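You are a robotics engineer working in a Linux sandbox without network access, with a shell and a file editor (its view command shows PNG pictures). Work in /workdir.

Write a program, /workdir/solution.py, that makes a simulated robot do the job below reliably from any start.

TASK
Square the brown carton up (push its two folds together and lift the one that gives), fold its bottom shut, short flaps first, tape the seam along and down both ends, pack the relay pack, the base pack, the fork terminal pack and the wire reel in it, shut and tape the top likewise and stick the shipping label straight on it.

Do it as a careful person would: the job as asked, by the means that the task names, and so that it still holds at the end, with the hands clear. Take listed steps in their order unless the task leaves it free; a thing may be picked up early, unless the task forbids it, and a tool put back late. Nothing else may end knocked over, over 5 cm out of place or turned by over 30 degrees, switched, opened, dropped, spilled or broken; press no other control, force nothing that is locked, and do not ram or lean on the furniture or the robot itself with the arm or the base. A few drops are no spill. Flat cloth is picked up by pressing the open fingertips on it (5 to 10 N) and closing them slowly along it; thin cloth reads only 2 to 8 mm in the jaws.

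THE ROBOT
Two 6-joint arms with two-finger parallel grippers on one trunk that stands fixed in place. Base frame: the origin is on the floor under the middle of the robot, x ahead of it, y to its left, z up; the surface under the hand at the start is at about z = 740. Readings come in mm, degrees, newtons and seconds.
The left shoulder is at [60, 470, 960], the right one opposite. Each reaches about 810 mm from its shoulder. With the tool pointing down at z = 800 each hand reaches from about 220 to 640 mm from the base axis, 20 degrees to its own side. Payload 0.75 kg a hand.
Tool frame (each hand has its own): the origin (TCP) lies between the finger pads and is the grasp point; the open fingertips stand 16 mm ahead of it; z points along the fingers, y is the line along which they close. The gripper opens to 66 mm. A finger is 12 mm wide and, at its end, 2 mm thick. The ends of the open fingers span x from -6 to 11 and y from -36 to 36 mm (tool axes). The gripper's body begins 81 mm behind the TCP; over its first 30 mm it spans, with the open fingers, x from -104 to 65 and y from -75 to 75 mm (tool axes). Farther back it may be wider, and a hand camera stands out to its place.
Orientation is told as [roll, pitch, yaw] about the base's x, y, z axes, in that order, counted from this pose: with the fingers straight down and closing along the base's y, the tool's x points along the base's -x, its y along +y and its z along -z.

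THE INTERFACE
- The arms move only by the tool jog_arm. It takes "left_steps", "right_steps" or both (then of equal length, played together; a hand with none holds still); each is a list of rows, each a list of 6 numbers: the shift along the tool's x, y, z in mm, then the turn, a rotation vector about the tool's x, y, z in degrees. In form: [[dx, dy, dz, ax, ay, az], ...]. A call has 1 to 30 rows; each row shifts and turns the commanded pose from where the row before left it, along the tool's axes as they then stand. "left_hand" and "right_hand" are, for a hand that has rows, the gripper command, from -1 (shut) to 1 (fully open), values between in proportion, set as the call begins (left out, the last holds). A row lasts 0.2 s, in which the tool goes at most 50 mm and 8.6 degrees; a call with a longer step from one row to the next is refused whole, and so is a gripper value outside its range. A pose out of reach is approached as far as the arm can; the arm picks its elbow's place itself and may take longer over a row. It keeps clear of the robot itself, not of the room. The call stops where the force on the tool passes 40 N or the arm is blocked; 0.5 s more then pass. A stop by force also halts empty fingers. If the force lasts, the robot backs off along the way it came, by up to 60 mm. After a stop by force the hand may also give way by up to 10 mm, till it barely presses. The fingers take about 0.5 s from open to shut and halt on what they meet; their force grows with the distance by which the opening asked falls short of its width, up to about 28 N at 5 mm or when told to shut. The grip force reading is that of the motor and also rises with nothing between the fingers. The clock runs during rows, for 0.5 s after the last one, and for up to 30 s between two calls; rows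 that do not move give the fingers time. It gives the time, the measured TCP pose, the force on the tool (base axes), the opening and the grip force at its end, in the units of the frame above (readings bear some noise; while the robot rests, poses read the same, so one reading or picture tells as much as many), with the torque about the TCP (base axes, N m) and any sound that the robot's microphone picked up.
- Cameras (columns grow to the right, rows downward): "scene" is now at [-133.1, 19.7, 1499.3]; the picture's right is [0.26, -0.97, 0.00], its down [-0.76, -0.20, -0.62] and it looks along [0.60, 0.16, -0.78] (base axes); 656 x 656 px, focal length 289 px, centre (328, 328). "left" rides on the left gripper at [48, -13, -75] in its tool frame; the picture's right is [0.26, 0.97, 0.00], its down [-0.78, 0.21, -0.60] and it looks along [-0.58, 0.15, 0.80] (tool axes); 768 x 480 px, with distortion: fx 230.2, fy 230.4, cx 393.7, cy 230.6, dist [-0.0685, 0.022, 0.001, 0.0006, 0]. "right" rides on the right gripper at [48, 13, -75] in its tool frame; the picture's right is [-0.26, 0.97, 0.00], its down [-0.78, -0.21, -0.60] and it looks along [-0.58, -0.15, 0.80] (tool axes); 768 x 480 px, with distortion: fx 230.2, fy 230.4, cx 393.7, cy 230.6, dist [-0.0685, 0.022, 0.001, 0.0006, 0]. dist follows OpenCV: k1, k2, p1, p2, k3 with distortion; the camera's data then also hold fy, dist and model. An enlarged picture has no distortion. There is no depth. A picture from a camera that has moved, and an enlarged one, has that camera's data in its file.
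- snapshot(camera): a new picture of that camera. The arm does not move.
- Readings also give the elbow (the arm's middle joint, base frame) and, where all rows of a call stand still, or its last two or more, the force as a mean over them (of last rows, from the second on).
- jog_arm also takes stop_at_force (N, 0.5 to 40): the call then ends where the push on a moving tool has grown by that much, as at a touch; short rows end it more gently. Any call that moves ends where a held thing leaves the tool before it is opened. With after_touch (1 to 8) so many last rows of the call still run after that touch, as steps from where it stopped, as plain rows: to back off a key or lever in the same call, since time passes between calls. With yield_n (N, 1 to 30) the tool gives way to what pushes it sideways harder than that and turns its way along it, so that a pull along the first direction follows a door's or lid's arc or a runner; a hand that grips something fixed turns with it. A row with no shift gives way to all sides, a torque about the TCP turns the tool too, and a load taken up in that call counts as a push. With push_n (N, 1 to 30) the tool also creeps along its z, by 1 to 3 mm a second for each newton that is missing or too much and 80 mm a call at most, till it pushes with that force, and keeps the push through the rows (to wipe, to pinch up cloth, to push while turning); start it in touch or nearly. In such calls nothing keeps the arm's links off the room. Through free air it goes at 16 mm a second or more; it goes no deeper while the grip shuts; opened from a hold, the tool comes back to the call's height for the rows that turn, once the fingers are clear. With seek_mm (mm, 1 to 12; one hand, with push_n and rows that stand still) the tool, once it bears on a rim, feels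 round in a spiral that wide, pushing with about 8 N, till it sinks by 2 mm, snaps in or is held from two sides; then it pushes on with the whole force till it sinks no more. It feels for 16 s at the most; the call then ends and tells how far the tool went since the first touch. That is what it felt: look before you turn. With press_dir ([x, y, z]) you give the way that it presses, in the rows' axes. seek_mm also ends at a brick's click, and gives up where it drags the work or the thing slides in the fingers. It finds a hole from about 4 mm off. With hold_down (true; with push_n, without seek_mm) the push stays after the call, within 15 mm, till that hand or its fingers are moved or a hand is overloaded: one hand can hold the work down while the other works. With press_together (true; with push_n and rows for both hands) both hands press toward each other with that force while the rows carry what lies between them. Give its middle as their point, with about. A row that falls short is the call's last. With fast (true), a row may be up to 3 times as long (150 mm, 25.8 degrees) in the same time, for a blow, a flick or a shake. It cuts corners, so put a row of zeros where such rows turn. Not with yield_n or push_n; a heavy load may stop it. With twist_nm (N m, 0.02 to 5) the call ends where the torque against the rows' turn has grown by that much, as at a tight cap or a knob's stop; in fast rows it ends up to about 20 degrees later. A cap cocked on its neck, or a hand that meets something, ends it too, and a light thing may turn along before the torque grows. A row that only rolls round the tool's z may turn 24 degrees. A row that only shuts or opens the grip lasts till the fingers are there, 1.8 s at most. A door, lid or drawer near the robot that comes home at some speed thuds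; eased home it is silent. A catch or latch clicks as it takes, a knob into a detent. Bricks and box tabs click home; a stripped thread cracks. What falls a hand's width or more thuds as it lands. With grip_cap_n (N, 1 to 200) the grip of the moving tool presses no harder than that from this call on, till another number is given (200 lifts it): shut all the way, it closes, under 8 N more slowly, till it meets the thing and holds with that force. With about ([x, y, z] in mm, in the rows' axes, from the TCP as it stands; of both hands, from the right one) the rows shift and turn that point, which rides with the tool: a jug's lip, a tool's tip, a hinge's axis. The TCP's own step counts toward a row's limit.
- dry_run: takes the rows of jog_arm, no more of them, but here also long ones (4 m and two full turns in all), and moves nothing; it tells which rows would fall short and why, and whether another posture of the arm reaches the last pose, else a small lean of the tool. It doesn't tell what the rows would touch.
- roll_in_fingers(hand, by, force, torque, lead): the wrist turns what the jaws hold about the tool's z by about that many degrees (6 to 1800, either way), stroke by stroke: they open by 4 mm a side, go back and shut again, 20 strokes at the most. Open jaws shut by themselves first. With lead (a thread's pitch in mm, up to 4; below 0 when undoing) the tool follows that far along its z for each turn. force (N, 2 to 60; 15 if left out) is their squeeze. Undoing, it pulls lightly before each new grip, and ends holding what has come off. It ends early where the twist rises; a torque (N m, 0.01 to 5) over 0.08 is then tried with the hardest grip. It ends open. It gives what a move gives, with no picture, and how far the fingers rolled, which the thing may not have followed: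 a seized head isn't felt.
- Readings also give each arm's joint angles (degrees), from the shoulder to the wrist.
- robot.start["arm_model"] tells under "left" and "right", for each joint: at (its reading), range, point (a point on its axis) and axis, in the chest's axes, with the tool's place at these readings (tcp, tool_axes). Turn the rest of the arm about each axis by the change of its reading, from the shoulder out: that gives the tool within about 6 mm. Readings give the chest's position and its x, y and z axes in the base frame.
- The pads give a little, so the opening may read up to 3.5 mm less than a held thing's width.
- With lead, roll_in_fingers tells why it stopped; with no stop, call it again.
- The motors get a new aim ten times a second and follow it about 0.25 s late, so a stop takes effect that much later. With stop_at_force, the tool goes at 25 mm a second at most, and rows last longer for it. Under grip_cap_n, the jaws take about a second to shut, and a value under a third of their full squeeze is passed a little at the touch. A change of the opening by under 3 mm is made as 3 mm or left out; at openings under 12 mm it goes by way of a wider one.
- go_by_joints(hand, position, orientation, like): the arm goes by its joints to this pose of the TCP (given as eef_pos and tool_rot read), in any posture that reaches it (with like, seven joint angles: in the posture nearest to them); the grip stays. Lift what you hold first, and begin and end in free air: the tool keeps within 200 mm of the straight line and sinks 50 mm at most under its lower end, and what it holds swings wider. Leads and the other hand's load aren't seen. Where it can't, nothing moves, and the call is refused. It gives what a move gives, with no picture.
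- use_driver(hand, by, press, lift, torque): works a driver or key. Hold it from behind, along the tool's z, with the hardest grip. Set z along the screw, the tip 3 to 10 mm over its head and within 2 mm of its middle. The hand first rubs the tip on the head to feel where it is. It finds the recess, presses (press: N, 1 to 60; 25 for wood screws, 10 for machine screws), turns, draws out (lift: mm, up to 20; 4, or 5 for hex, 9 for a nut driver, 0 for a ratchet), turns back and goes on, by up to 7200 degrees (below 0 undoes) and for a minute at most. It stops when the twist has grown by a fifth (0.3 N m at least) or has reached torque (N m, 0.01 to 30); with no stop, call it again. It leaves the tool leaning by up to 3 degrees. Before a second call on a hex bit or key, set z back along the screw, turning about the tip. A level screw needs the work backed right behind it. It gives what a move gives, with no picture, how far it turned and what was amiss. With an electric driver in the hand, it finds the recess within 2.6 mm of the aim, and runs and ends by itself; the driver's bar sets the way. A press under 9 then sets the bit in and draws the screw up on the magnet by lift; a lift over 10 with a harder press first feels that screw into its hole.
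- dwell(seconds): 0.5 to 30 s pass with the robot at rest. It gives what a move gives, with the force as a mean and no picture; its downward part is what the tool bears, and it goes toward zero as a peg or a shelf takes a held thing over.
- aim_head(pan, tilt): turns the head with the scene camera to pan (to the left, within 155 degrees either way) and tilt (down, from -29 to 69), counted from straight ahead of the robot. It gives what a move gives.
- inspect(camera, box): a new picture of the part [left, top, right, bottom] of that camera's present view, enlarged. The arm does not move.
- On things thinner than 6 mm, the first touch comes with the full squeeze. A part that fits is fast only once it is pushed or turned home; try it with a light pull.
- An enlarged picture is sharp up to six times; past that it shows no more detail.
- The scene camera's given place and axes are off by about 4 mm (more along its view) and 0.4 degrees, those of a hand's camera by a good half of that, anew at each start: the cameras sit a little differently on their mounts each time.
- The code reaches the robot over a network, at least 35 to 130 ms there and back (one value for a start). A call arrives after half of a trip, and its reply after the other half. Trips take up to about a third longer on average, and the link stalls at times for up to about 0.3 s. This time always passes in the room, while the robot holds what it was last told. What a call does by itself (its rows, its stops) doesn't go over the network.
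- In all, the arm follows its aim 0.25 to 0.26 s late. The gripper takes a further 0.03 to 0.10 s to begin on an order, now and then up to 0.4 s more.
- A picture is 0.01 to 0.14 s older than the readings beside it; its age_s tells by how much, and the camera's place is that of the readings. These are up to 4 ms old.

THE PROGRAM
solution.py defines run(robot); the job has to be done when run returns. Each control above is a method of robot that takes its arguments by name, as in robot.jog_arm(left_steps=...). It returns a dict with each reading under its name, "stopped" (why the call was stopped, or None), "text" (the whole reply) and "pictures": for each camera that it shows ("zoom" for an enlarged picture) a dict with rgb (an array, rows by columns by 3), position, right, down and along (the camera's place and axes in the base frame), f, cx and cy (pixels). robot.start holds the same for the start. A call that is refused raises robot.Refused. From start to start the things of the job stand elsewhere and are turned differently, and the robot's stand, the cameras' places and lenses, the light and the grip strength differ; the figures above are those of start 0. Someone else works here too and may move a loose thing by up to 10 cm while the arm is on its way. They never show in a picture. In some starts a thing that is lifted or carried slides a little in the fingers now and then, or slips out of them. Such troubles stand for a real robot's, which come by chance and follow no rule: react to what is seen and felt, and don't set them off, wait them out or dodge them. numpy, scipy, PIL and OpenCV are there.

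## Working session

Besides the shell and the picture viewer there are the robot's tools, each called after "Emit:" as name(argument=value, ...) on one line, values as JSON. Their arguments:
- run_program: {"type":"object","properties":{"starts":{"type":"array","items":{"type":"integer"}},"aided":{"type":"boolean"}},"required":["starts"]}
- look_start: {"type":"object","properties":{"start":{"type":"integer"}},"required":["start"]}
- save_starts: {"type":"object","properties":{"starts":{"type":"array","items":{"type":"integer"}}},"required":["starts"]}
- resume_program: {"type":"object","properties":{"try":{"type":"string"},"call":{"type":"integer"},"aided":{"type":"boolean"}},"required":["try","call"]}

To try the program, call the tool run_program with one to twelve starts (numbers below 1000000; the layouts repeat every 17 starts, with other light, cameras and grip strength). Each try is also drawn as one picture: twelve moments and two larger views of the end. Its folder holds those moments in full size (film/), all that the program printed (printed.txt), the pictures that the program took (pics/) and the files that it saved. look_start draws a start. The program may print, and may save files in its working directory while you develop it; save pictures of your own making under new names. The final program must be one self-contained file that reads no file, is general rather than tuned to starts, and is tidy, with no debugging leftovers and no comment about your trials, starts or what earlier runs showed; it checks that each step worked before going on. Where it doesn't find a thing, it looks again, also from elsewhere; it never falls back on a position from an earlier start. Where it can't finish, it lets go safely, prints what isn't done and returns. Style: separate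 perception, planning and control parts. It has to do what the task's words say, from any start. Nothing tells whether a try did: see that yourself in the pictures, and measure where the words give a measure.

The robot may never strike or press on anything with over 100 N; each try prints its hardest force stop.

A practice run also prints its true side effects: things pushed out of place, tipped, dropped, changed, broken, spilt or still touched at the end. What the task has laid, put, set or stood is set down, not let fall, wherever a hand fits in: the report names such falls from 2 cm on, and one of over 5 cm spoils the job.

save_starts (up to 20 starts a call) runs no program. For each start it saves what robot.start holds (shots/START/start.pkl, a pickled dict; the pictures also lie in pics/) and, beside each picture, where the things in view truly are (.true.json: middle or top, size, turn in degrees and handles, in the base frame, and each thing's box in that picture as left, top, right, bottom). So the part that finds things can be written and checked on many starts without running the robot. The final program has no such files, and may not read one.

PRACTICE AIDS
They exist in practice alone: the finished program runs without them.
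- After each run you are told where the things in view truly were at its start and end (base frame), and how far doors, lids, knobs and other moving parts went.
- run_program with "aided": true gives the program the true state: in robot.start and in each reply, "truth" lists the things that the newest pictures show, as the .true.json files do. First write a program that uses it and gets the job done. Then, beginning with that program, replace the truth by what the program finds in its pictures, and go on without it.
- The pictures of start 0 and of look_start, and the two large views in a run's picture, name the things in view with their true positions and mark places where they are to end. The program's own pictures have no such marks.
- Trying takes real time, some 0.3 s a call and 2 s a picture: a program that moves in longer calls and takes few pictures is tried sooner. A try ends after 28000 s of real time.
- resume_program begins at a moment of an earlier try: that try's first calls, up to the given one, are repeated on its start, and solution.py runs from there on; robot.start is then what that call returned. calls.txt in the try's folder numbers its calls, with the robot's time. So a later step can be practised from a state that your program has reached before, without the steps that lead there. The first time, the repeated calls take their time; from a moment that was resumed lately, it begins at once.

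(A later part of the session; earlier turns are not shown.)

Emit:
run_program(starts=[275,276,277,278,279,280,281,282,283,284,285,286])

```text
start 275: the program ran to its end; ended at 1287 s after 550 calls; force stops 0; side effects: none; picture: runs/132_start275/film.png
truly, at the start (base frame, mm): brown carton middle [380.0, -163.0, 742.0], turned -78.0 degrees; relay pack middle [371.0, 99.0, 759.0], turned 137.0 degrees; brown carton inside top [336.0, -173.0, 818.0], turned -78.0 degrees; base pack middle [404.0, 235.0, 757.0], turned -19.0 degrees; fork terminal pack middle [476.0, 25.0, 755.0], turned -6.0 degrees; wire reel middle [504.0, 302.0, 758.0], turned -151.0 degrees; shipping label middle [600.0, 140.0, 815.0], turned -70.0 degrees; label feeder middle [624.0, 149.0, 777.0], turned -70.0 degrees; brown carton left bottom flap middle [289.0, -147.0, 748.0], turned to 0.0 degrees (shut 90.0, open 0.0); brown carton front bottom flap middle [293.0, -182.0, 742.0], turned to 0.0 degrees (shut 90.0, open 0.0); brown carton left wall middle [373.0, -129.0, 748.0], turned to 2.0 degrees (shut 90.0, open 0.0); brown carton left top flap middle [456.0, -111.0, 748.0], turned to 0.0 degrees (shut 90.0, open 0.0); brown carton back bottom flap middle [324.0, -328.0, 751.0], turned to 0.0 degrees (shut 90.0, open 0.0); brown carton front top flap middle [467.0, -145.0, 742.0], turned to 0.0 degrees (shut 90.0, open 0.0); brown carton back wall middle [411.0, -310.0, 751.0], turned to 178.0 degrees (shut 90.0, open 0.0); brown carton back top flap middle [498.0, -292.0, 751.0], turned to 0.0 degrees (shut 90.0, open 0.0)
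truly, at the end (base frame, mm): brown carton middle [344.0, -134.0, 792.0], turned 161.0 degrees; relay pack middle [342.0, -55.0, 765.0], turned -18.0 degrees; base pack middle [406.0, -78.0, 765.0], turned 161.0 degrees; fork terminal pack middle [379.0, -33.0, 796.0], turned -19.0 degrees; wire reel middle [353.0, -97.0, 800.0], turned 99.0 degrees; shipping label middle [380.0, -32.0, 845.0], turned -108.0 degrees; red tape gun middle [530.0, -514.0, 769.0], turned -8.0 degrees
truly, parts that move: brown carton left bottom flap turns from 90 (shut) to 0 (open) degrees: 0 at the start, 0 to 153 on the way, 89.7 at the end; brown carton front bottom flap turns from 90 (shut) to 0 (open) degrees: 0 at the start, -1.1 to 90.9 on the way, 90 at the end; brown carton left wall turns from 90 (shut) to 0 (open) degrees: 2 at the start, 2 to 135 on the way, 89.5 at the end; brown carton left top flap turns from 90 (shut) to 0 (open) degrees: 0 at the start, -0.9 to 138.8 on the way, 91.4 at the end; brown carton back bottom flap turns from 90 (shut) to 0 (open) degrees: 0 at the start, -1.5 to 90.1 on the way, 90 at the end; brown carton front top flap turns from 90 (shut) to 0 (open) degrees: 0 at the start, -73.4 to 90.6 on the way, 90.4 at the end; brown carton back wall turns from 90 (shut) to 0 (open) degrees: 178 at the start, 45 to 178 on the way, 90.5 at the end; brown carton back top flap turns from 90 (shut) to 0 (open) degrees: 0 at the start, -73.1 to 89.6 on the way, 89.5 at the end

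start 276: the program ran to its end; ended at 1505 s after 651 calls; force stops 0; side effects: none; picture: runs/132_start276/film.png
truly, at the start (base frame, mm): brown carton middle [414.0, -238.0, 742.0], turned -99.0 degrees; relay pack middle [636.0, -118.0, 759.0], turned 175.0 degrees; brown carton inside top [370.0, -230.0, 818.0], turned -99.0 degrees; base pack middle [348.0, 24.0, 757.0], turned -43.0 degrees; fork terminal pack middle [461.0, -66.0, 755.0], turned -109.0 degrees; wire reel middle [461.0, 164.0, 758.0], turned -27.0 degrees; shipping label middle [587.0, 10.0, 815.0], turned -91.0 degrees; brown carton left wall middle [419.0, -203.0, 748.0], turned to 2.0 degrees (shut 90.0, open 0.0); brown carton left bottom flap middle [336.0, -189.0, 748.0], turned to 0.0 degrees (shut 90.0, open 0.0); brown carton front bottom flap middle [326.0, -223.0, 742.0], turned to 0.0 degrees (shut 90.0, open 0.0); brown carton back wall middle [389.0, -385.0, 751.0], turned to 178.0 degrees (shut 90.0, open 0.0); brown carton back bottom flap middle [301.0, -371.0, 751.0], turned to 0.0 degrees (shut 90.0, open 0.0); brown carton left top flap middle [503.0, -217.0, 748.0], turned to 0.0 degrees (shut 90.0, open 0.0); brown carton front top flap middle [501.0, -252.0, 742.0], turned to 0.0 degrees (shut 90.0, open 0.0); brown carton back top flap middle [477.0, -400.0, 751.0], turned to 0.0 degrees (shut 90.0, open 0.0); label feeder middle [613.0, 10.0, 777.0], turned -91.0 degrees
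truly, at the end (base frame, mm): brown carton middle [344.0, -131.0, 792.0], turned 158.0 degrees; relay pack middle [346.0, -55.0, 765.0], turned 159.0 degrees; fork terminal pack middle [385.0, -35.0, 796.0], turned 158.0 degrees; wire reel middle [355.0, -97.0, 800.0], turned -139.0 degrees; shipping label middle [383.0, -33.0, 845.0], turned -113.0 degrees
truly, parts that move: brown carton left wall turns from 90 (shut) to 0 (open) degrees: 2 at the start, 2 to 135 on the way, 89.6 at the end; brown carton left bottom flap turns from 90 (shut) to 0 (open) degrees: 0 at the start, 0 to 153.4 on the way, 89.7 at the end; brown carton front bottom flap turns from 90 (shut) to 0 (open) degrees: 0 at the start, -1.3 to 90.8 on the way, 90 at the end; brown carton back wall turns from 90 (shut) to 0 (open) degrees: 178 at the start, 45 to 178 on the way, 90.4 at the end; brown carton back bottom flap turns from 90 (shut) to 0 (open) degrees: 0 at the start, -1.9 to 90 on the way, 90 at the end; brown carton left top flap turns from 90 (shut) to 0 (open) degrees: 0 at the start, -0.3 to 139 on the way, 92.3 at the end; brown carton front top flap turns from 90 (shut) to 0 (open) degrees: 0 at the start, -72.5 to 90.6 on the way, 90.5 at the end; brown carton back top flap turns from 90 (shut) to 0 (open) degrees: 0 at the start, -72.6 to 89.9 on the way, 89.9 at the end

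start 277: the program ran to its end; ended at 1306 s after 584 calls; force stops 0; side effects: none; picture: runs/132_start277/film.png
truly, at the start (base frame, mm): brown carton middle [371.0, -149.0, 742.0], turned -62.0 degrees; relay pack middle [320.0, 43.0, 759.0], turned -92.0 degrees; brown carton inside top [331.0, -170.0, 818.0], turned -62.0 degrees; base pack middle [367.0, 136.0, 757.0], turned 168.0 degrees; fork terminal pack middle [442.0, 239.0, 755.0], turned 129.0 degrees; wire reel middle [551.0, 165.0, 758.0], turned -110.0 degrees; shipping label middle [545.0, 12.0, 815.0], turned -111.0 degrees; brown carton left wall middle [355.0, -118.0, 748.0], turned to 2.0 degrees (shut 90.0, open 0.0); brown carton left bottom flap middle [279.0, -158.0, 748.0], turned to 0.0 degrees (shut 90.0, open 0.0); brown carton front bottom flap middle [292.0, -190.0, 742.0], turned to 0.0 degrees (shut 90.0, open 0.0); brown carton left top flap middle [430.0, -79.0, 748.0], turned to 0.0 degrees (shut 90.0, open 0.0); brown carton front top flap middle [450.0, -108.0, 742.0], turned to 0.0 degrees (shut 90.0, open 0.0); brown carton back wall middle [440.0, -282.0, 751.0], turned to 178.0 degrees (shut 90.0, open 0.0); brown carton back bottom flap middle [361.0, -323.0, 751.0], turned to 0.0 degrees (shut 90.0, open 0.0); brown carton back top flap middle [519.0, -241.0, 751.0], turned to 0.0 degrees (shut 90.0, open 0.0); label feeder middle [569.0, 3.0, 777.0], turned -111.0 degrees
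truly, at the end (base frame, mm): brown carton middle [306.0, -143.0, 792.0], turned 161.0 degrees; base pack middle [373.0, -89.0, 765.0], turned -19.0 degrees; fork terminal pack middle [346.0, -39.0, 797.0], turned -19.0 degrees; wire reel middle [321.0, -102.0, 800.0], turned 141.0 degrees; shipping label middle [340.0, -42.0, 845.0], turned -110.0 degrees; red tape gun middle [414.0, -616.0, 769.0], turned 8.0 degrees
truly, parts that move: brown carton left wall turns from 90 (shut) to 0 (open) degrees: 2 at the start, 2 to 135 on the way, 89.7 at the end; brown carton left bottom flap turns from 90 (shut) to 0 (open) degrees: 0 at the start, 0 to 152 on the way, 89.7 at the end; brown carton front bottom flap turns from 90 (shut) to 0 (open) degrees: 0 at the start, -1.5 to 90.6 on the way, 90 at the end; brown carton left top flap turns from 90 (shut) to 0 (open) degrees: 0 at the start, 0 to 139 on the way, 90 at the end; brown carton front top flap turns from 90 (shut) to 0 (open) degrees: 0 at the start, -71.9 to 90.4 on the way, 90.3 at the end; brown carton back wall turns from 90 (shut) to 0 (open) degrees: 178 at the start, 45 to 178 on the way, 90.3 at the end; brown carton back bottom flap turns from 90 (shut) to 0 (open) degrees: 0 at the start, -1.4 to 90 on the way, 90 at the end; brown carton back top flap turns from 90 (shut) to 0 (open) degrees: 0 at the start, -73.5 to 89.6 on the way, 89.6 at the end

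start 278: the program ran to its end; ended at 1318 s after 588 calls; force stops 0; side effects: none; picture: runs/132_start278/film.png
truly, at the start (base frame, mm): relay pack middle [360.0, 25.0, 759.0], turned 49.0 degrees; brown carton inside top [458.0, -202.0, 818.0], turned -120.0 degrees; base pack middle [394.0, 216.0, 757.0], turned 76.0 degrees; fork terminal pack middle [479.0, 27.0, 755.0], turned 42.0 degrees; wire reel middle [345.0, -131.0, 758.0], turned 85.0 degrees; shipping label middle [596.0, 54.0, 815.0], turned -84.0 degrees; brown carton back bottom flap middle [345.0, -311.0, 751.0], turned to 0.0 degrees (shut 90.0, open 0.0); brown carton front bottom flap middle [420.0, -180.0, 742.0], turned to 0.0 degrees (shut 90.0, open 0.0); brown carton left bottom flap middle [440.0, -152.0, 748.0], turned to 0.0 degrees (shut 90.0, open 0.0); brown carton back wall middle [422.0, -355.0, 751.0], turned to 178.0 degrees (shut 90.0, open 0.0); brown carton left wall middle [514.0, -194.0, 748.0], turned to 2.0 degrees (shut 90.0, open 0.0); brown carton back top flap middle [500.0, -399.0, 751.0], turned to 0.0 degrees (shut 90.0, open 0.0); brown carton front top flap middle [574.0, -268.0, 742.0], turned to 0.0 degrees (shut 90.0, open 0.0); brown carton left top flap middle [588.0, -236.0, 748.0], turned to 0.0 degrees (shut 90.0, open 0.0); label feeder middle [622.0, 56.0, 777.0], turned -84.0 degrees
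truly, at the end (base frame, mm): brown carton middle [348.0, -134.0, 792.0], turned 160.0 degrees; relay pack middle [344.0, -58.0, 765.0], turned -20.0 degrees; base pack middle [410.0, -78.0, 765.0], turned -21.0 degrees; fork terminal pack middle [383.0, -34.0, 796.0], turned -19.0 degrees; shipping label middle [383.0, -29.0, 845.0], turned -109.0 degrees; red tape gun middle [545.0, -600.0, 769.0], turned -11.0 degrees
truly, parts that move: brown carton back bottom flap turns from 90 (shut) to 0 (open) degrees: 0 at the start, -1.9 to 90 on the way, 90 at the end; brown carton front bottom flap turns from 90 (shut) to 0 (open) degrees: 0 at the start, -1.4 to 90.5 on the way, 90 at the end; brown carton left bottom flap turns from 90 (shut) to 0 (open) degrees: 0 at the start, 0 to 154.9 on the way, 89.7 at the end; brown carton back wall turns from 90 (shut) to 0 (open) degrees: 178 at the start, 45 to 178 on the way, 90.9 at the end; brown carton left wall turns from 90 (shut) to 0 (open) degrees: 2 at the start, 2 to 135 on the way, 89.1 at the end; brown carton back top flap turns from 90 (shut) to 0 (open) degrees: 0 at the start, -71.4 to 89.7 on the way, 89.7 at the end; brown carton front top flap turns from 90 (shut) to 0 (open) degrees: 0 at the start, -72.5 to 90.5 on the way, 90.3 at the end; brown carton left top flap turns from 90 (shut) to 0 (open) degrees: 0 at the start, -0.4 to 139 on the way, 90 at the end

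start 279: the program ran to its end; ended at 1289 s after 574 calls; force stops 1, the hardest at 40 N; side effects: none; picture: runs/132_start279/film.png
truly, at the start (base frame, mm): brown carton middle [325.0, -124.0, 742.0], turned -88.0 degrees; relay pack middle [383.0, 140.0, 759.0], turned 131.0 degrees; brown carton inside top [280.0, -126.0, 818.0], turned -88.0 degrees; base pack middle [336.0, 267.0, 757.0], turned 167.0 degrees; fork terminal pack middle [437.0, 27.0, 755.0], turned 140.0 degrees; wire reel middle [543.0, 228.0, 758.0], turned 165.0 degrees; shipping label middle [563.0, 89.0, 815.0], turned -82.0 degrees; brown carton left wall middle [324.0, -89.0, 748.0], turned to 2.0 degrees (shut 90.0, open 0.0); brown carton left top flap middle [408.0, -86.0, 748.0], turned to 0.0 degrees (shut 90.0, open 0.0); brown carton left bottom flap middle [239.0, -92.0, 748.0], turned to 0.0 degrees (shut 90.0, open 0.0); brown carton front top flap middle [414.0, -121.0, 742.0], turned to 0.0 degrees (shut 90.0, open 0.0); brown carton front bottom flap middle [236.0, -128.0, 742.0], turned to 0.0 degrees (shut 90.0, open 0.0); brown carton back wall middle [331.0, -274.0, 751.0], turned to 178.0 degrees (shut 90.0, open 0.0); brown carton back top flap middle [419.0, -271.0, 751.0], turned to 0.0 degrees (shut 90.0, open 0.0); brown carton back bottom flap middle [242.0, -277.0, 751.0], turned to 0.0 degrees (shut 90.0, open 0.0); label feeder middle [588.0, 92.0, 777.0], turned -82.0 degrees
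truly, at the end (base frame, mm): brown carton middle [329.0, -94.0, 792.0], turned 171.0 degrees; relay pack middle [308.0, -18.0, 765.0], turned -4.0 degrees; base pack middle [381.0, -33.0, 765.0], turned -8.0 degrees; fork terminal pack middle [345.0, 9.0, 797.0], turned -12.0 degrees; wire reel middle [331.0, -59.0, 800.0], turned 69.0 degrees; shipping label middle [339.0, 9.0, 846.0], turned -100.0 degrees; red tape gun middle [438.0, -512.0, 769.0], turned -8.0 degrees
truly, parts that move: brown carton left wall turns from 90 (shut) to 0 (open) degrees: 2 at the start, 2 to 135 on the way, 88.5 at the end; brown carton left top flap turns from 90 (shut) to 0 (open) degrees: 0 at the start, 0 to 139 on the way, 89.9 at the end; brown carton left bottom flap turns from 90 (shut) to 0 (open) degrees: 0 at the start, 0 to 155.8 on the way, 89.7 at the end; brown carton front top flap turns from 90 (shut) to 0 (open) degrees: 0 at the start, -72.7 to 90.3 on the way, 90.2 at the end; brown carton front bottom flap turns from 90 (shut) to 0 (open) degrees: 0 at the start, -1 to 90.9 on the way, 90 at the end; brown carton back wall turns from 90 (shut) to 0 (open) degrees: 178 at the start, 45 to 178 on the way, 91.5 at the end; brown carton back top flap turns from 90 (shut) to 0 (open) degrees: 0 at the start, -73.7 to 89.4 on the way, 89.4 at the end; brown carton back bottom flap turns from 90 (shut) to 0 (open) degrees: 0 at the start, -0.5 to 90.3 on the way, 90 at the end

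start 280: the program ran to its end; ended at 1402 s after 600 calls; force stops 0; side effects: none; picture: runs/132_start280/film.png
truly, at the start (base frame, mm): brown carton middle [481.0, -288.0, 742.0], turned -61.0 degrees; relay pack middle [367.0, -64.0, 759.0], turned -46.0 degrees; brown carton inside top [442.0, -309.0, 818.0], turned -61.0 degrees; base pack middle [334.0, 59.0, 757.0], turned 152.0 degrees; fork terminal pack middle [491.0, -82.0, 755.0], turned -110.0 degrees; wire reel middle [426.0, 81.0, 758.0], turned -173.0 degrees; shipping label middle [606.0, -61.0, 815.0], turned -92.0 degrees; brown carton left bottom flap middle [390.0, -298.0, 748.0], turned to 0.0 degrees (shut 90.0, open 0.0); brown carton front bottom flap middle [403.0, -331.0, 742.0], turned to 0.0 degrees (shut 90.0, open 0.0); brown carton left wall middle [464.0, -257.0, 748.0], turned to 2.0 degrees (shut 90.0, open 0.0); brown carton back bottom flap middle [475.0, -462.0, 751.0], turned to 0.0 degrees (shut 90.0, open 0.0); brown carton back wall middle [553.0, -419.0, 751.0], turned to 178.0 degrees (shut 90.0, open 0.0); brown carton left top flap middle [539.0, -216.0, 748.0], turned to 0.0 degrees (shut 90.0, open 0.0); brown carton front top flap middle [559.0, -245.0, 742.0], turned to 0.0 degrees (shut 90.0, open 0.0); brown carton back top flap middle [631.0, -376.0, 751.0], turned to -0.0 degrees (shut 90.0, open 0.0); label feeder middle [632.0, -61.0, 777.0], turned -92.0 degrees
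truly, at the end (base frame, mm): brown carton middle [340.0, -162.0, 792.0], turned 156.0 degrees; fork terminal pack middle [383.0, -65.0, 796.0], turned 158.0 degrees; wire reel middle [352.0, -125.0, 800.0], turned 78.0 degrees; shipping label middle [382.0, -64.0, 845.0], turned -113.0 degrees; red tape gun middle [507.0, -655.0, 769.0], turned 12.0 degrees
truly, parts that move: brown carton left bottom flap turns from 90 (shut) to 0 (open) degrees: 0 at the start, 0 to 156 on the way, 89.7 at the end; brown carton front bottom flap turns from 90 (shut) to 0 (open) degrees: 0 at the start, -1.3 to 90.5 on the way, 90 at the end; brown carton left wall turns from 90 (shut) to 0 (open) degrees: 2 at the start, 2 to 135 on the way, 89.1 at the end; brown carton back bottom flap turns from 90 (shut) to 0 (open) degrees: 0 at the start, -1.3 to 90 on the way, 90 at the end; brown carton back wall turns from 90 (shut) to 0 (open) degrees: 178 at the start, 45 to 178 on the way, 90.9 at the end; brown carton left top flap turns from 90 (shut) to 0 (open) degrees: 0 at the start, -0.6 to 138.9 on the way, 90 at the end; brown carton front top flap turns from 90 (shut) to 0 (open) degrees: 0 at the start, -71.9 to 90.3 on the way, 90.3 at the end; brown carton back top flap turns from 90 (shut) to 0 (open) degrees: -0 at the start, -72.3 to 89.7 on the way, 89.7 at the end

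start 281: the program ran to its end; ended at 1343 s after 593 calls; force stops 0; side effects: none; picture: runs/132_start281/film.png
truly, at the start (base frame, mm): brown carton middle [319.0, -131.0, 742.0], turned -85.0 degrees; relay pack middle [319.0, 125.0, 759.0], turned 112.0 degrees; brown carton inside top [275.0, -135.0, 818.0], turned -85.0 degrees; base pack middle [349.0, 268.0, 757.0], turned -25.0 degrees; fork terminal pack middle [437.0, 69.0, 755.0], turned -109.0 degrees; wire reel middle [583.0, -3.0, 758.0], turned -156.0 degrees; shipping label middle [556.0, 141.0, 815.0], turned -88.0 degrees; brown carton left wall middle [316.0, -96.0, 748.0], turned to 2.0 degrees (shut 90.0, open 0.0); brown carton back wall middle [333.0, -280.0, 751.0], turned to 178.0 degrees (shut 90.0, open 0.0); brown carton left bottom flap middle [231.0, -104.0, 748.0], turned to 0.0 degrees (shut 90.0, open 0.0); brown carton front bottom flap middle [231.0, -139.0, 742.0], turned to 0.0 degrees (shut 90.0, open 0.0); brown carton left top flap middle [400.0, -88.0, 748.0], turned to 0.0 degrees (shut 90.0, open 0.0); brown carton front top flap middle [407.0, -122.0, 742.0], turned to 0.0 degrees (shut 90.0, open 0.0); brown carton back bottom flap middle [245.0, -288.0, 751.0], turned to 0.0 degrees (shut 90.0, open 0.0); brown carton back top flap middle [422.0, -271.0, 751.0], turned to 0.0 degrees (shut 90.0, open 0.0); label feeder middle [582.0, 142.0, 777.0], turned -88.0 degrees
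truly, at the end (base frame, mm): brown carton middle [308.0, -131.0, 792.0], turned 162.0 degrees; base pack middle [368.0, -75.0, 765.0], turned 161.0 degrees; fork terminal pack middle [338.0, -35.0, 796.0], turned 163.0 degrees; wire reel middle [315.0, -94.0, 800.0], turned 126.0 degrees; shipping label middle [342.0, -32.0, 845.0], turned -108.0 degrees; red tape gun middle [431.0, -568.0, 769.0], turned 26.0 degrees
truly, parts that move: brown carton left wall turns from 90 (shut) to 0 (open) degrees: 2 at the start, 2 to 135 on the way, 89.2 at the end; brown carton back wall turns from 90 (shut) to 0 (open) degrees: 178 at the start, 45 to 178 on the way, 90.8 at the end; brown carton left bottom flap turns from 90 (shut) to 0 (open) degrees: 0 at the start, 0 to 153.3 on the way, 89.7 at the end; brown carton front bottom flap turns from 90 (shut) to 0 (open) degrees: 0 at the start, -1.2 to 90.6 on the way, 90 at the end; brown carton left top flap turns from 90 (shut) to 0 (open) degrees: 0 at the start, -1 to 138.9 on the way, 92.7 at the end; brown carton front top flap turns from 90 (shut) to 0 (open) degrees: 0 at the start, -73.2 to 90.7 on the way, 90.5 at the end; brown carton back bottom flap turns from 90 (shut) to 0 (open) degrees: 0 at the start, -1.3 to 90 on the way, 90 at the end; brown carton back top flap turns from 90 (shut) to 0 (open) degrees: 0 at the start, -74 to 89.8 on the way, 89.8 at the end

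start 282: the program ran to its end; ended at 1265 s after 563 calls; force stops 0; side effects: none; picture: runs/132_start282/film.png
truly, at the start (base frame, mm): relay pack middle [403.0, 147.0, 759.0], turned -83.0 degrees; brown carton inside top [430.0, -11.0, 818.0], turned -96.0 degrees; base pack middle [348.0, 294.0, 757.0], turned -166.0 degrees; fork terminal pack middle [436.0, 254.0, 755.0], turned -13.0 degrees; wire reel middle [490.0, 353.0, 758.0], turned 61.0 degrees; shipping label middle [575.0, 216.0, 815.0], turned -96.0 degrees; brown carton front bottom flap middle [386.0, -6.0, 742.0], turned to 0.0 degrees (shut 90.0, open 0.0); brown carton left bottom flap middle [394.0, 28.0, 748.0], turned to 0.0 degrees (shut 90.0, open 0.0); brown carton back bottom flap middle [371.0, -155.0, 751.0], turned to 0.0 degrees (shut 90.0, open 0.0); brown carton left wall middle [479.0, 19.0, 748.0], turned to 2.0 degrees (shut 90.0, open 0.0); brown carton back wall middle [459.0, -165.0, 751.0], turned to 178.0 degrees (shut 90.0, open 0.0); label feeder middle [601.0, 214.0, 777.0], turned -96.0 degrees; brown carton left top flap middle [563.0, 10.0, 748.0], turned to 0.0 degrees (shut 90.0, open 0.0); brown carton front top flap middle [563.0, -25.0, 742.0], turned to 0.0 degrees (shut 90.0, open 0.0); brown carton back top flap middle [547.0, -174.0, 751.0], turned to 0.0 degrees (shut 90.0, open 0.0)
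truly, at the end (base frame, mm): brown carton middle [344.0, -133.0, 792.0], turned 161.0 degrees; relay pack middle [346.0, -57.0, 765.0], turned 165.0 degrees; base pack middle [409.0, -86.0, 765.0], turned 163.0 degrees; fork terminal pack middle [381.0, -37.0, 797.0], turned 161.0 degrees; wire reel middle [354.0, -100.0, 800.0], turned -47.0 degrees; shipping label middle [384.0, -31.0, 845.0], turned -108.0 degrees; red tape gun middle [466.0, -422.0, 769.0], turned 3.0 degrees
truly, parts that move: brown carton front bottom flap turns from 90 (shut) to 0 (open) degrees: 0 at the start, -1.5 to 90.8 on the way, 90 at the end; brown carton left bottom flap turns from 90 (shut) to 0 (open) degrees: 0 at the start, 0 to 151.6 on the way, 89.7 at the end; brown carton back bottom flap turns from 90 (shut) to 0 (open) degrees: 0 at the start, -1.4 to 90 on the way, 90 at the end; brown carton left wall turns from 90 (shut) to 0 (open) degrees: 2 at the start, 2 to 135 on the way, 89.8 at the end; brown carton back wall turns from 90 (shut) to 0 (open) degrees: 178 at the start, 45 to 178 on the way, 90.2 at the end; brown carton left top flap turns from 90 (shut) to 0 (open) degrees: 0 at the start, -2.1 to 138.8 on the way, 92.3 at the end; brown carton front top flap turns from 90 (shut) to 0 (open) degrees: 0 at the start, -72.6 to 90.7 on the way, 90.5 at the end; brown carton back top flap turns from 90 (shut) to 0 (open) degrees: 0 at the start, -72.5 to 89.9 on the way, 89.9 at the end

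start 283: the program ran to its end; ended at 1269 s after 570 calls; force stops 0; side effects: none; picture: runs/132_start283/film.png
truly, at the start (base frame, mm): brown carton middle [383.0, -163.0, 742.0], turned -88.0 degrees; relay pack middle [385.0, 180.0, 759.0], turned -170.0 degrees; brown carton inside top [338.0, -165.0, 818.0], turned -88.0 degrees; base pack middle [305.0, 193.0, 757.0], turned -1.0 degrees; fork terminal pack middle [342.0, 51.0, 755.0], turned -112.0 degrees; wire reel middle [492.0, 17.0, 758.0], turned 99.0 degrees; shipping label middle [509.0, 136.0, 815.0], turned -75.0 degrees; brown carton left wall middle [382.0, -128.0, 748.0], turned to 2.0 degrees (shut 90.0, open 0.0); brown carton left bottom flap middle [297.0, -131.0, 748.0], turned to 0.0 degrees (shut 90.0, open 0.0); brown carton front bottom flap middle [294.0, -166.0, 742.0], turned to 0.0 degrees (shut 90.0, open 0.0); brown carton left top flap middle [467.0, -126.0, 748.0], turned to 0.0 degrees (shut 90.0, open 0.0); brown carton front top flap middle [472.0, -161.0, 742.0], turned to 0.0 degrees (shut 90.0, open 0.0); brown carton back wall middle [387.0, -313.0, 751.0], turned to 178.0 degrees (shut 90.0, open 0.0); brown carton back bottom flap middle [298.0, -316.0, 751.0], turned to 0.0 degrees (shut 90.0, open 0.0); brown carton back top flap middle [476.0, -311.0, 751.0], turned to 0.0 degrees (shut 90.0, open 0.0); label feeder middle [534.0, 143.0, 777.0], turned -75.0 degrees
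truly, at the end (base frame, mm): brown carton middle [304.0, -137.0, 792.0], turned 161.0 degrees; relay pack middle [302.0, -60.0, 765.0], turned 163.0 degrees; base pack middle [371.0, -82.0, 764.0], turned 162.0 degrees; wire reel middle [315.0, -103.0, 800.0], turned 23.0 degrees; shipping label middle [340.0, -34.0, 845.0], turned -109.0 degrees; red tape gun middle [513.0, -607.0, 769.0], turned 13.0 degrees
truly, parts that move: brown carton left wall turns from 90 (shut) to 0 (open) degrees: 2 at the start, 2 to 135 on the way, 89.3 at the end; brown carton left bottom flap turns from 90 (shut) to 0 (open) degrees: 0 at the start, 0 to 154.8 on the way, 89.7 at the end; brown carton front bottom flap turns from 90 (shut) to 0 (open) degrees: 0 at the start, -0.6 to 90.6 on the way, 90 at the end; brown carton left top flap turns from 90 (shut) to 0 (open) degrees: 0 at the start, -1.6 to 139 on the way, 91.3 at the end; brown carton front top flap turns from 90 (shut) to 0 (open) degrees: 0 at the start, -72.9 to 90.6 on the way, 90.4 at the end; brown carton back wall turns from 90 (shut) to 0 (open) degrees: 178 at the start, 45 to 178 on the way, 90.7 at the end; brown carton back bottom flap turns from 90 (shut) to 0 (open) degrees: 0 at the start, -1.2 to 90 on the way, 90 at the end; brown carton back top flap turns from 90 (shut) to 0 (open) degrees: 0 at the start, -73.8 to 89.7 on the way, 89.7 at the end

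start 284: the program ran to its end; ended at 1333 s after 586 calls; force stops 0; side effects: none; picture: runs/132_start284/film.png
truly, at the start (base frame, mm): brown carton middle [362.0, -249.0, 742.0], turned -81.0 degrees; relay pack middle [332.0, -56.0, 759.0], turned -85.0 degrees; brown carton inside top [318.0, -256.0, 818.0], turned -81.0 degrees; base pack middle [356.0, 39.0, 757.0], turned -93.0 degrees; fork terminal pack middle [455.0, -35.0, 755.0], turned -87.0 degrees; wire reel middle [327.0, 144.0, 758.0], turned 130.0 degrees; shipping label middle [527.0, 74.0, 815.0], turned -89.0 degrees; brown carton back wall middle [384.0, -397.0, 751.0], turned to 178.0 degrees (shut 90.0, open 0.0); brown carton back top flap middle [472.0, -384.0, 751.0], turned to 0.0 degrees (shut 90.0, open 0.0); brown carton front top flap middle [450.0, -236.0, 742.0], turned to 0.0 degrees (shut 90.0, open 0.0); brown carton back bottom flap middle [296.0, -411.0, 751.0], turned to 0.0 degrees (shut 90.0, open 0.0); brown carton left wall middle [357.0, -215.0, 748.0], turned to 2.0 degrees (shut 90.0, open 0.0); brown carton left top flap middle [440.0, -202.0, 748.0], turned to 0.0 degrees (shut 90.0, open 0.0); brown carton front bottom flap middle [274.0, -263.0, 742.0], turned to 0.0 degrees (shut 90.0, open 0.0); brown carton left bottom flap middle [273.0, -227.0, 748.0], turned to 0.0 degrees (shut 90.0, open 0.0); red tape gun middle [452.0, -628.0, 769.0], turned -8.0 degrees
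truly, at the end (base frame, mm): brown carton middle [302.0, -127.0, 792.0], turned 156.0 degrees; relay pack middle [311.0, -44.0, 765.0], turned -22.0 degrees; base pack middle [370.0, -86.0, 765.0], turned 156.0 degrees; fork terminal pack middle [345.0, -34.0, 797.0], turned -25.0 degrees; wire reel middle [317.0, -94.0, 800.0], turned -45.0 degrees; shipping label middle [343.0, -33.0, 845.0], turned -113.0 degrees; red tape gun middle [447.0, -627.0, 769.0], turned -8.0 degrees
truly, parts that move: brown carton back wall turns from 90 (shut) to 0 (open) degrees: 178 at the start, 45 to 178 on the way, 89.7 at the end; brown carton back top flap turns from 90 (shut) to 0 (open) degrees: 0 at the start, -73.1 to 89.9 on the way, 89.9 at the end; brown carton front top flap turns from 90 (shut) to 0 (open) degrees: 0 at the start, -73.5 to 90.7 on the way, 90.5 at the end; brown carton back bottom flap turns from 90 (shut) to 0 (open) degrees: 0 at the start, -1.4 to 90 on the way, 90 at the end; brown carton left wall turns from 90 (shut) to 0 (open) degrees: 2 at the start, 2 to 135 on the way, 90.3 at the end; brown carton left top flap turns from 90 (shut) to 0 (open) degrees: 0 at the start, 0 to 138.7 on the way, 92.7 at the end; brown carton front bottom flap turns from 90 (shut) to 0 (open) degrees: 0 at the start, -1.4 to 90.8 on the way, 90 at the end; brown carton left bottom flap turns from 90 (shut) to 0 (open) degrees: 0 at the start, 0 to 153.4 on the way, 89.7 at the end

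start 285: the program ran to its end; ended at 1333 s after 572 calls; force stops 0; side effects: none; picture: runs/132_start285/film.png
truly, at the start (base frame, mm): relay pack middle [451.0, 211.0, 759.0], turned 49.0 degrees; brown carton inside top [405.0, -175.0, 818.0], turned -90.0 degrees; base pack middle [374.0, 5.0, 757.0], turned 25.0 degrees; fork terminal pack middle [553.0, 175.0, 755.0], turned 1.0 degrees; wire reel middle [481.0, 38.0, 758.0], turned 31.0 degrees; shipping label middle [580.0, 60.0, 815.0], turned -90.0 degrees; brown carton front bottom flap middle [361.0, -175.0, 742.0], turned to 0.0 degrees (shut 90.0, open 0.0); brown carton left bottom flap middle [365.0, -140.0, 748.0], turned to 0.0 degrees (shut 90.0, open 0.0); brown carton left wall middle [450.0, -140.0, 748.0], turned to 2.0 degrees (shut 90.0, open 0.0); brown carton back bottom flap middle [361.0, -325.0, 751.0], turned to 0.0 degrees (shut 90.0, open 0.0); brown carton back wall middle [450.0, -325.0, 751.0], turned to 178.0 degrees (shut 90.0, open 0.0); brown carton left top flap middle [535.0, -140.0, 748.0], turned to 0.0 degrees (shut 90.0, open 0.0); brown carton front top flap middle [539.0, -175.0, 742.0], turned to 0.0 degrees (shut 90.0, open 0.0); brown carton back top flap middle [539.0, -325.0, 751.0], turned to 0.0 degrees (shut 90.0, open 0.0); label feeder middle [606.0, 60.0, 777.0], turned -90.0 degrees; red tape gun middle [479.0, -566.0, 769.0], turned 10.0 degrees
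truly, at the end (base frame, mm): brown carton middle [346.0, -130.0, 792.0], turned 161.0 degrees; relay pack middle [346.0, -51.0, 765.0], turned -19.0 degrees; base pack middle [415.0, -77.0, 764.0], turned -19.0 degrees; fork terminal pack middle [386.0, -30.0, 797.0], turned -20.0 degrees; wire reel middle [362.0, -94.0, 800.0], turned -80.0 degrees; shipping label middle [383.0, -30.0, 845.0], turned -110.0 degrees; red tape gun middle [471.0, -568.0, 769.0], turned 10.0 degrees
truly, parts that move: brown carton front bottom flap turns from 90 (shut) to 0 (open) degrees: 0 at the start, -1.2 to 90.9 on the way, 90 at the end; brown carton left bottom flap turns from 90 (shut) to 0 (open) degrees: 0 at the start, 0 to 155.8 on the way, 89.7 at the end; brown carton left wall turns from 90 (shut) to 0 (open) degrees: 2 at the start, 2 to 135 on the way, 90.1 at the end; brown carton back bottom flap turns from 90 (shut) to 0 (open) degrees: 0 at the start, -1.3 to 90 on the way, 90 at the end; brown carton back wall turns from 90 (shut) to 0 (open) degrees: 178 at the start, 45 to 178 on the way, 89.9 at the end; brown carton left top flap turns from 90 (shut) to 0 (open) degrees: 0 at the start, -1.3 to 138.8 on the way, 91.4 at the end; brown carton front top flap turns from 90 (shut) to 0 (open) degrees: 0 at the start, -73.4 to 90.6 on the way, 90.4 at the end; brown carton back top flap turns from 90 (shut) to 0 (open) degrees: 0 at the start, -72.4 to 89.8 on the way, 89.6 at the end

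start 286: the program ran to its end; ended at 1869 s after 868 calls; force stops 0; side effects: none; picture: runs/132_start286/film.png
truly, at the start (base frame, mm): relay pack middle [309.0, -97.0, 759.0], turned 89.0 degrees; brown carton inside top [322.0, -311.0, 818.0], turned -64.0 degrees; base pack middle [318.0, 149.0, 757.0], turned 12.0 degrees; fork terminal pack middle [416.0, -7.0, 755.0], turned 121.0 degrees; wire reel middle [526.0, 81.0, 758.0], turned -66.0 degrees; shipping label middle [573.0, -49.0, 815.0], turned -95.0 degrees; brown carton back wall middle [428.0, -426.0, 751.0], turned to 178.0 degrees (shut 90.0, open 0.0); brown carton back bottom flap middle [348.0, -465.0, 751.0], turned to 0.0 degrees (shut 90.0, open 0.0); brown carton back top flap middle [508.0, -387.0, 751.0], turned to 0.0 degrees (shut 90.0, open 0.0); brown carton front bottom flap middle [282.0, -331.0, 742.0], turned to 0.0 degrees (shut 90.0, open 0.0); brown carton left wall middle [347.0, -260.0, 748.0], turned to 2.0 degrees (shut 90.0, open 0.0); brown carton left bottom flap middle [270.0, -297.0, 748.0], turned to 0.0 degrees (shut 90.0, open 0.0); brown carton front top flap middle [442.0, -252.0, 742.0], turned to 0.0 degrees (shut 90.0, open 0.0); brown carton left top flap middle [423.0, -223.0, 748.0], turned to 0.0 degrees (shut 90.0, open 0.0); red tape gun middle [460.0, -703.0, 769.0], turned 31.0 degrees; carton leaflet middle [749.0, -447.0, 873.0], turned -93.0 degrees
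truly, at the end (base frame, mm): brown carton middle [252.0, -102.0, 792.0], turned 133.0 degrees; fork terminal pack middle [331.0, -37.0, 797.0], turned -46.0 degrees; wire reel middle [282.0, -80.0, 800.0], turned 161.0 degrees; shipping label middle [573.0, -49.0, 815.0], turned -95.0 degrees
truly, parts that move: brown carton back wall turns from 90 (shut) to 0 (open) degrees: 178 at the start, 45 to 178 on the way, 90.8 at the end; brown carton back bottom flap turns from 90 (shut) to 0 (open) degrees: 0 at the start, -1.4 to 90 on the way, 90 at the end; brown carton back top flap turns from 90 (shut) to 0 (open) degrees: 0 at the start, -72.7 to 89.5 on the way, 52.7 at the end; brown carton front bottom flap turns from 90 (shut) to 0 (open) degrees: 0 at the start, -1.4 to 90.7 on the way, 90 at the end; brown carton left wall turns from 90 (shut) to 0 (open) degrees: 2 at the start, 2 to 135 on the way, 89.2 at the end; brown carton left bottom flap turns from 90 (shut) to 0 (open) degrees: 0 at the start, 0 to 153.7 on the way, 89.7 at the end; brown carton front top flap turns from 90 (shut) to 0 (open) degrees: 0 at the start, -72.5 to 90.5 on the way, 53.3 at the end; brown carton left top flap turns from 90 (shut) to 0 (open) degrees: 0 at the start, -0.3 to 138.8 on the way, 87.7 at the end
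Stopped while taping the top: the tape gun is not seen as expected. Not done: taping the top, sticking the label on, pressing the label down.
```

```bash
cd /workdir; tail -5 runs/132_start286/calls.txt; grep -n -v "inspect\|snapshot" runs/132_start286/calls.txt | awk 'NR>1' | grep -i "stop\|left\b.*held\|refus" | head; head -3 runs/132_start286/calls.txt; ls runs/132_start286/pics | grep png | tr '\n' ' ' | tail -c 1500
```

```text
864 1859.6 s jog_arm
865 1860.7 s jog_arm
866 1864.7 s jog_arm
867 1866.5 s go_by_joints
868 1868.6 s go_by_joints
1 2.2 s jog_arm
2 3.5 s go_by_joints
3 4.5 s go_by_joints
0_zoom.png 642_scene.png 643_zoom.png 644_zoom.png 645_zoom.png 647_scene.png 653_zoom.png 654_zoom.png 661_zoom.png 667_zoom.png 668_zoom.png 669_zoom.png 670_zoom.png 672_scene.png 673_zoom.png 674_zoom.png 675_zoom.png 677_scene.png 683_zoom.png 684_zoom.png 691_zoom.png 697_zoom.png 698_zoom.png 699_zoom.png 700_zoom.png 702_scene.png 703_zoom.png 704_zoom.png 705_zoom.png 707_scene.png 713_zoom.png 714_zoom.png 721_zoom.png 728_zoom.png 729_zoom.png 730_zoom.png 731_zoom.png 733_scene.png 734_zoom.png 735_zoom.png 736_zoom.png 738_scene.png 744_zoom.png 745_zoom.png 752_zoom.png 759_zoom.png 760_zoom.png 761_zoom.png 762_zoom.png 764_scene.png 765_zoom.png 766_zoom.png 767_zoom.png 769_scene.png 775_zoom.png 776_zoom.png 783_zoom.png 790_zoom.png 791_zoom.png 792_zoom.png 793_zoom.png 795_scene.png 796_zoom.png 797_zoom.png 798_zoom.png 800_scene.png 806_zoom.png 807_zoom.png 814_zoom.png 820_zoom.png 821_zoom.png 822_zoom.png 823_zoom.png 825_scene.png 826_zoom.png 827_zoom.png 828_zoom.png 830_scene.png 836_zoom.png 837_zoom.png 844_zoom.png 851_zoom.png 852_zoom.png 853_zoom.png 854_zoom.png 856_scene.png 857_zoom.png 858_zoom.png 859_zoom.png 861_scene.png 867_zoom.png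 868_zoom.png 875_zoom.png 883_zoom.png 884_zoom.png 885_zoom.png 886_zoom.png 888_scene.png 889_zoom.png 890_zoom.png 891_zoom.png 893_scene.png 899_zoom.png 900_zoom.png 907_zoom.png 913_zoom.png 914_zoom.png 915_zoom.png 916_zoom.png 918_scene.png 919_zoom.png 920_zoom.png 921_zoom.png 923_scene.png 
```

View /workdir/runs/132_start286/film.png

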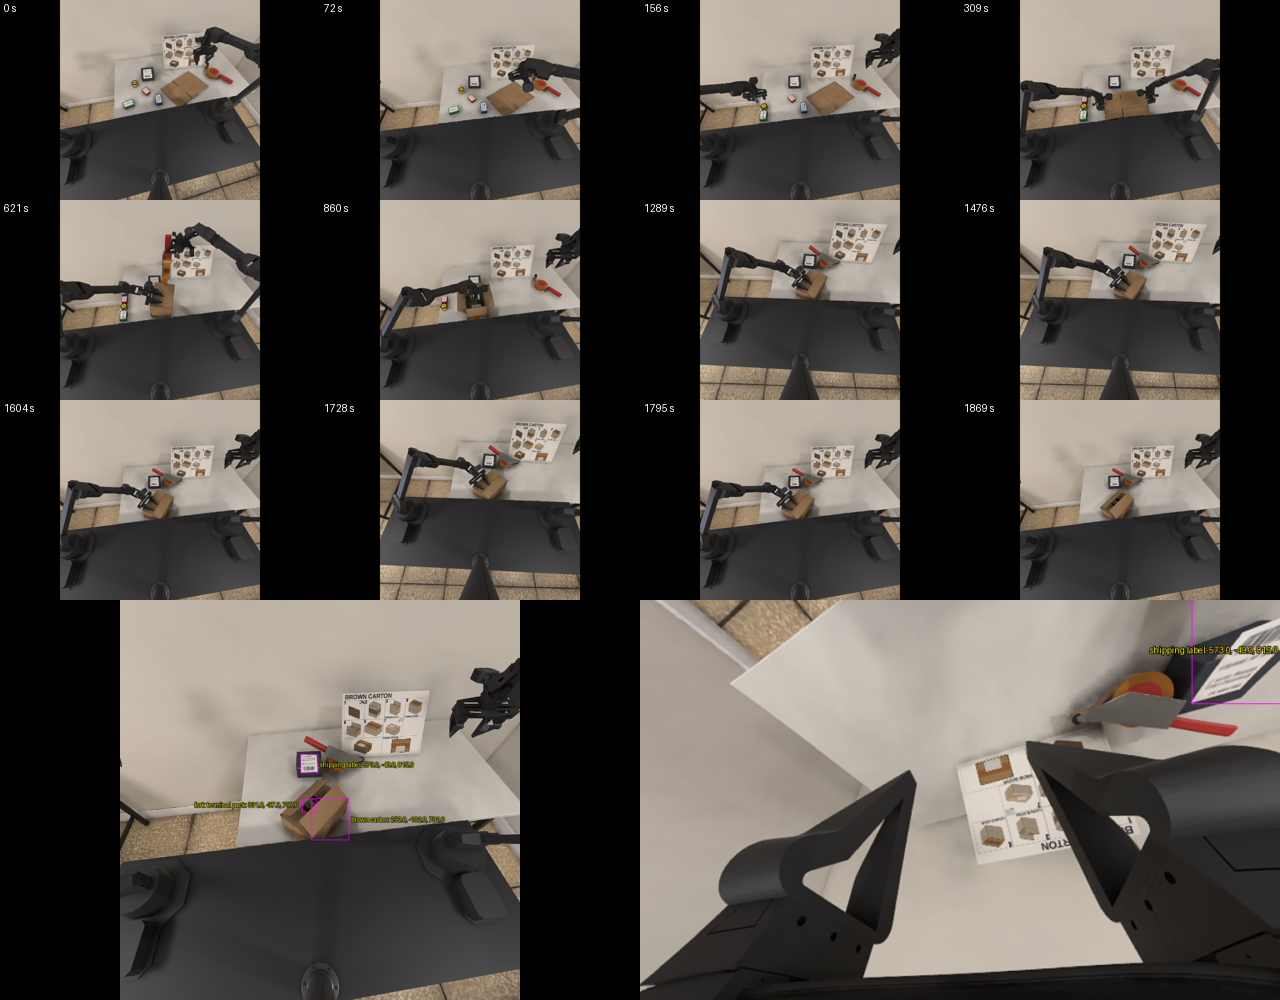

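```bash
cd /workdir; cmp solution.py dev/sol_132.py && echo same; ls runs/132_start286 runs/132_start286/film; cat runs/132_start286/printed.txt; wc -l runs/132_start286/calls.txt; ls runs/132_start286/pics | head -30; ls runs/132_start286/pics | wc -l
```

```text
same
runs/132_start286:
calls.txt
film
film.png
pics
printed.txt
solution.py

runs/132_start286/film:
00_0s.png
01_72s.png
02_156s.png
03_309s.png
04_621s.png
05_860s.png
06_1289s.png
07_1476s.png
08_1604s.png
09_1728s.png
10_1795s.png
11_1869s.png
Stopped while taping the top: the tape gun is not seen as expected. Not done: taping the top, sticking the label on, pressing the label down.
868 runs/132_start286/calls.txt
000_left.json
000_left.png
000_right.json
000_right.png
000_scene.json
000_scene.png
008_scene.json
008_scene.png
009_left.json
009_left.png
010_right.json
010_right.png
011_zoom.json
011_zoom.png
012_zoom.json
012_zoom.png
013_zoom.json
013_zoom.png
014_zoom.json
014_zoom.png
017_zoom.json
017_zoom.png
021_zoom.json
021_zoom.png
025_zoom.json
025_zoom.png
031_zoom.json
031_zoom.png
035_zoom.json
035_zoom.png
490
```

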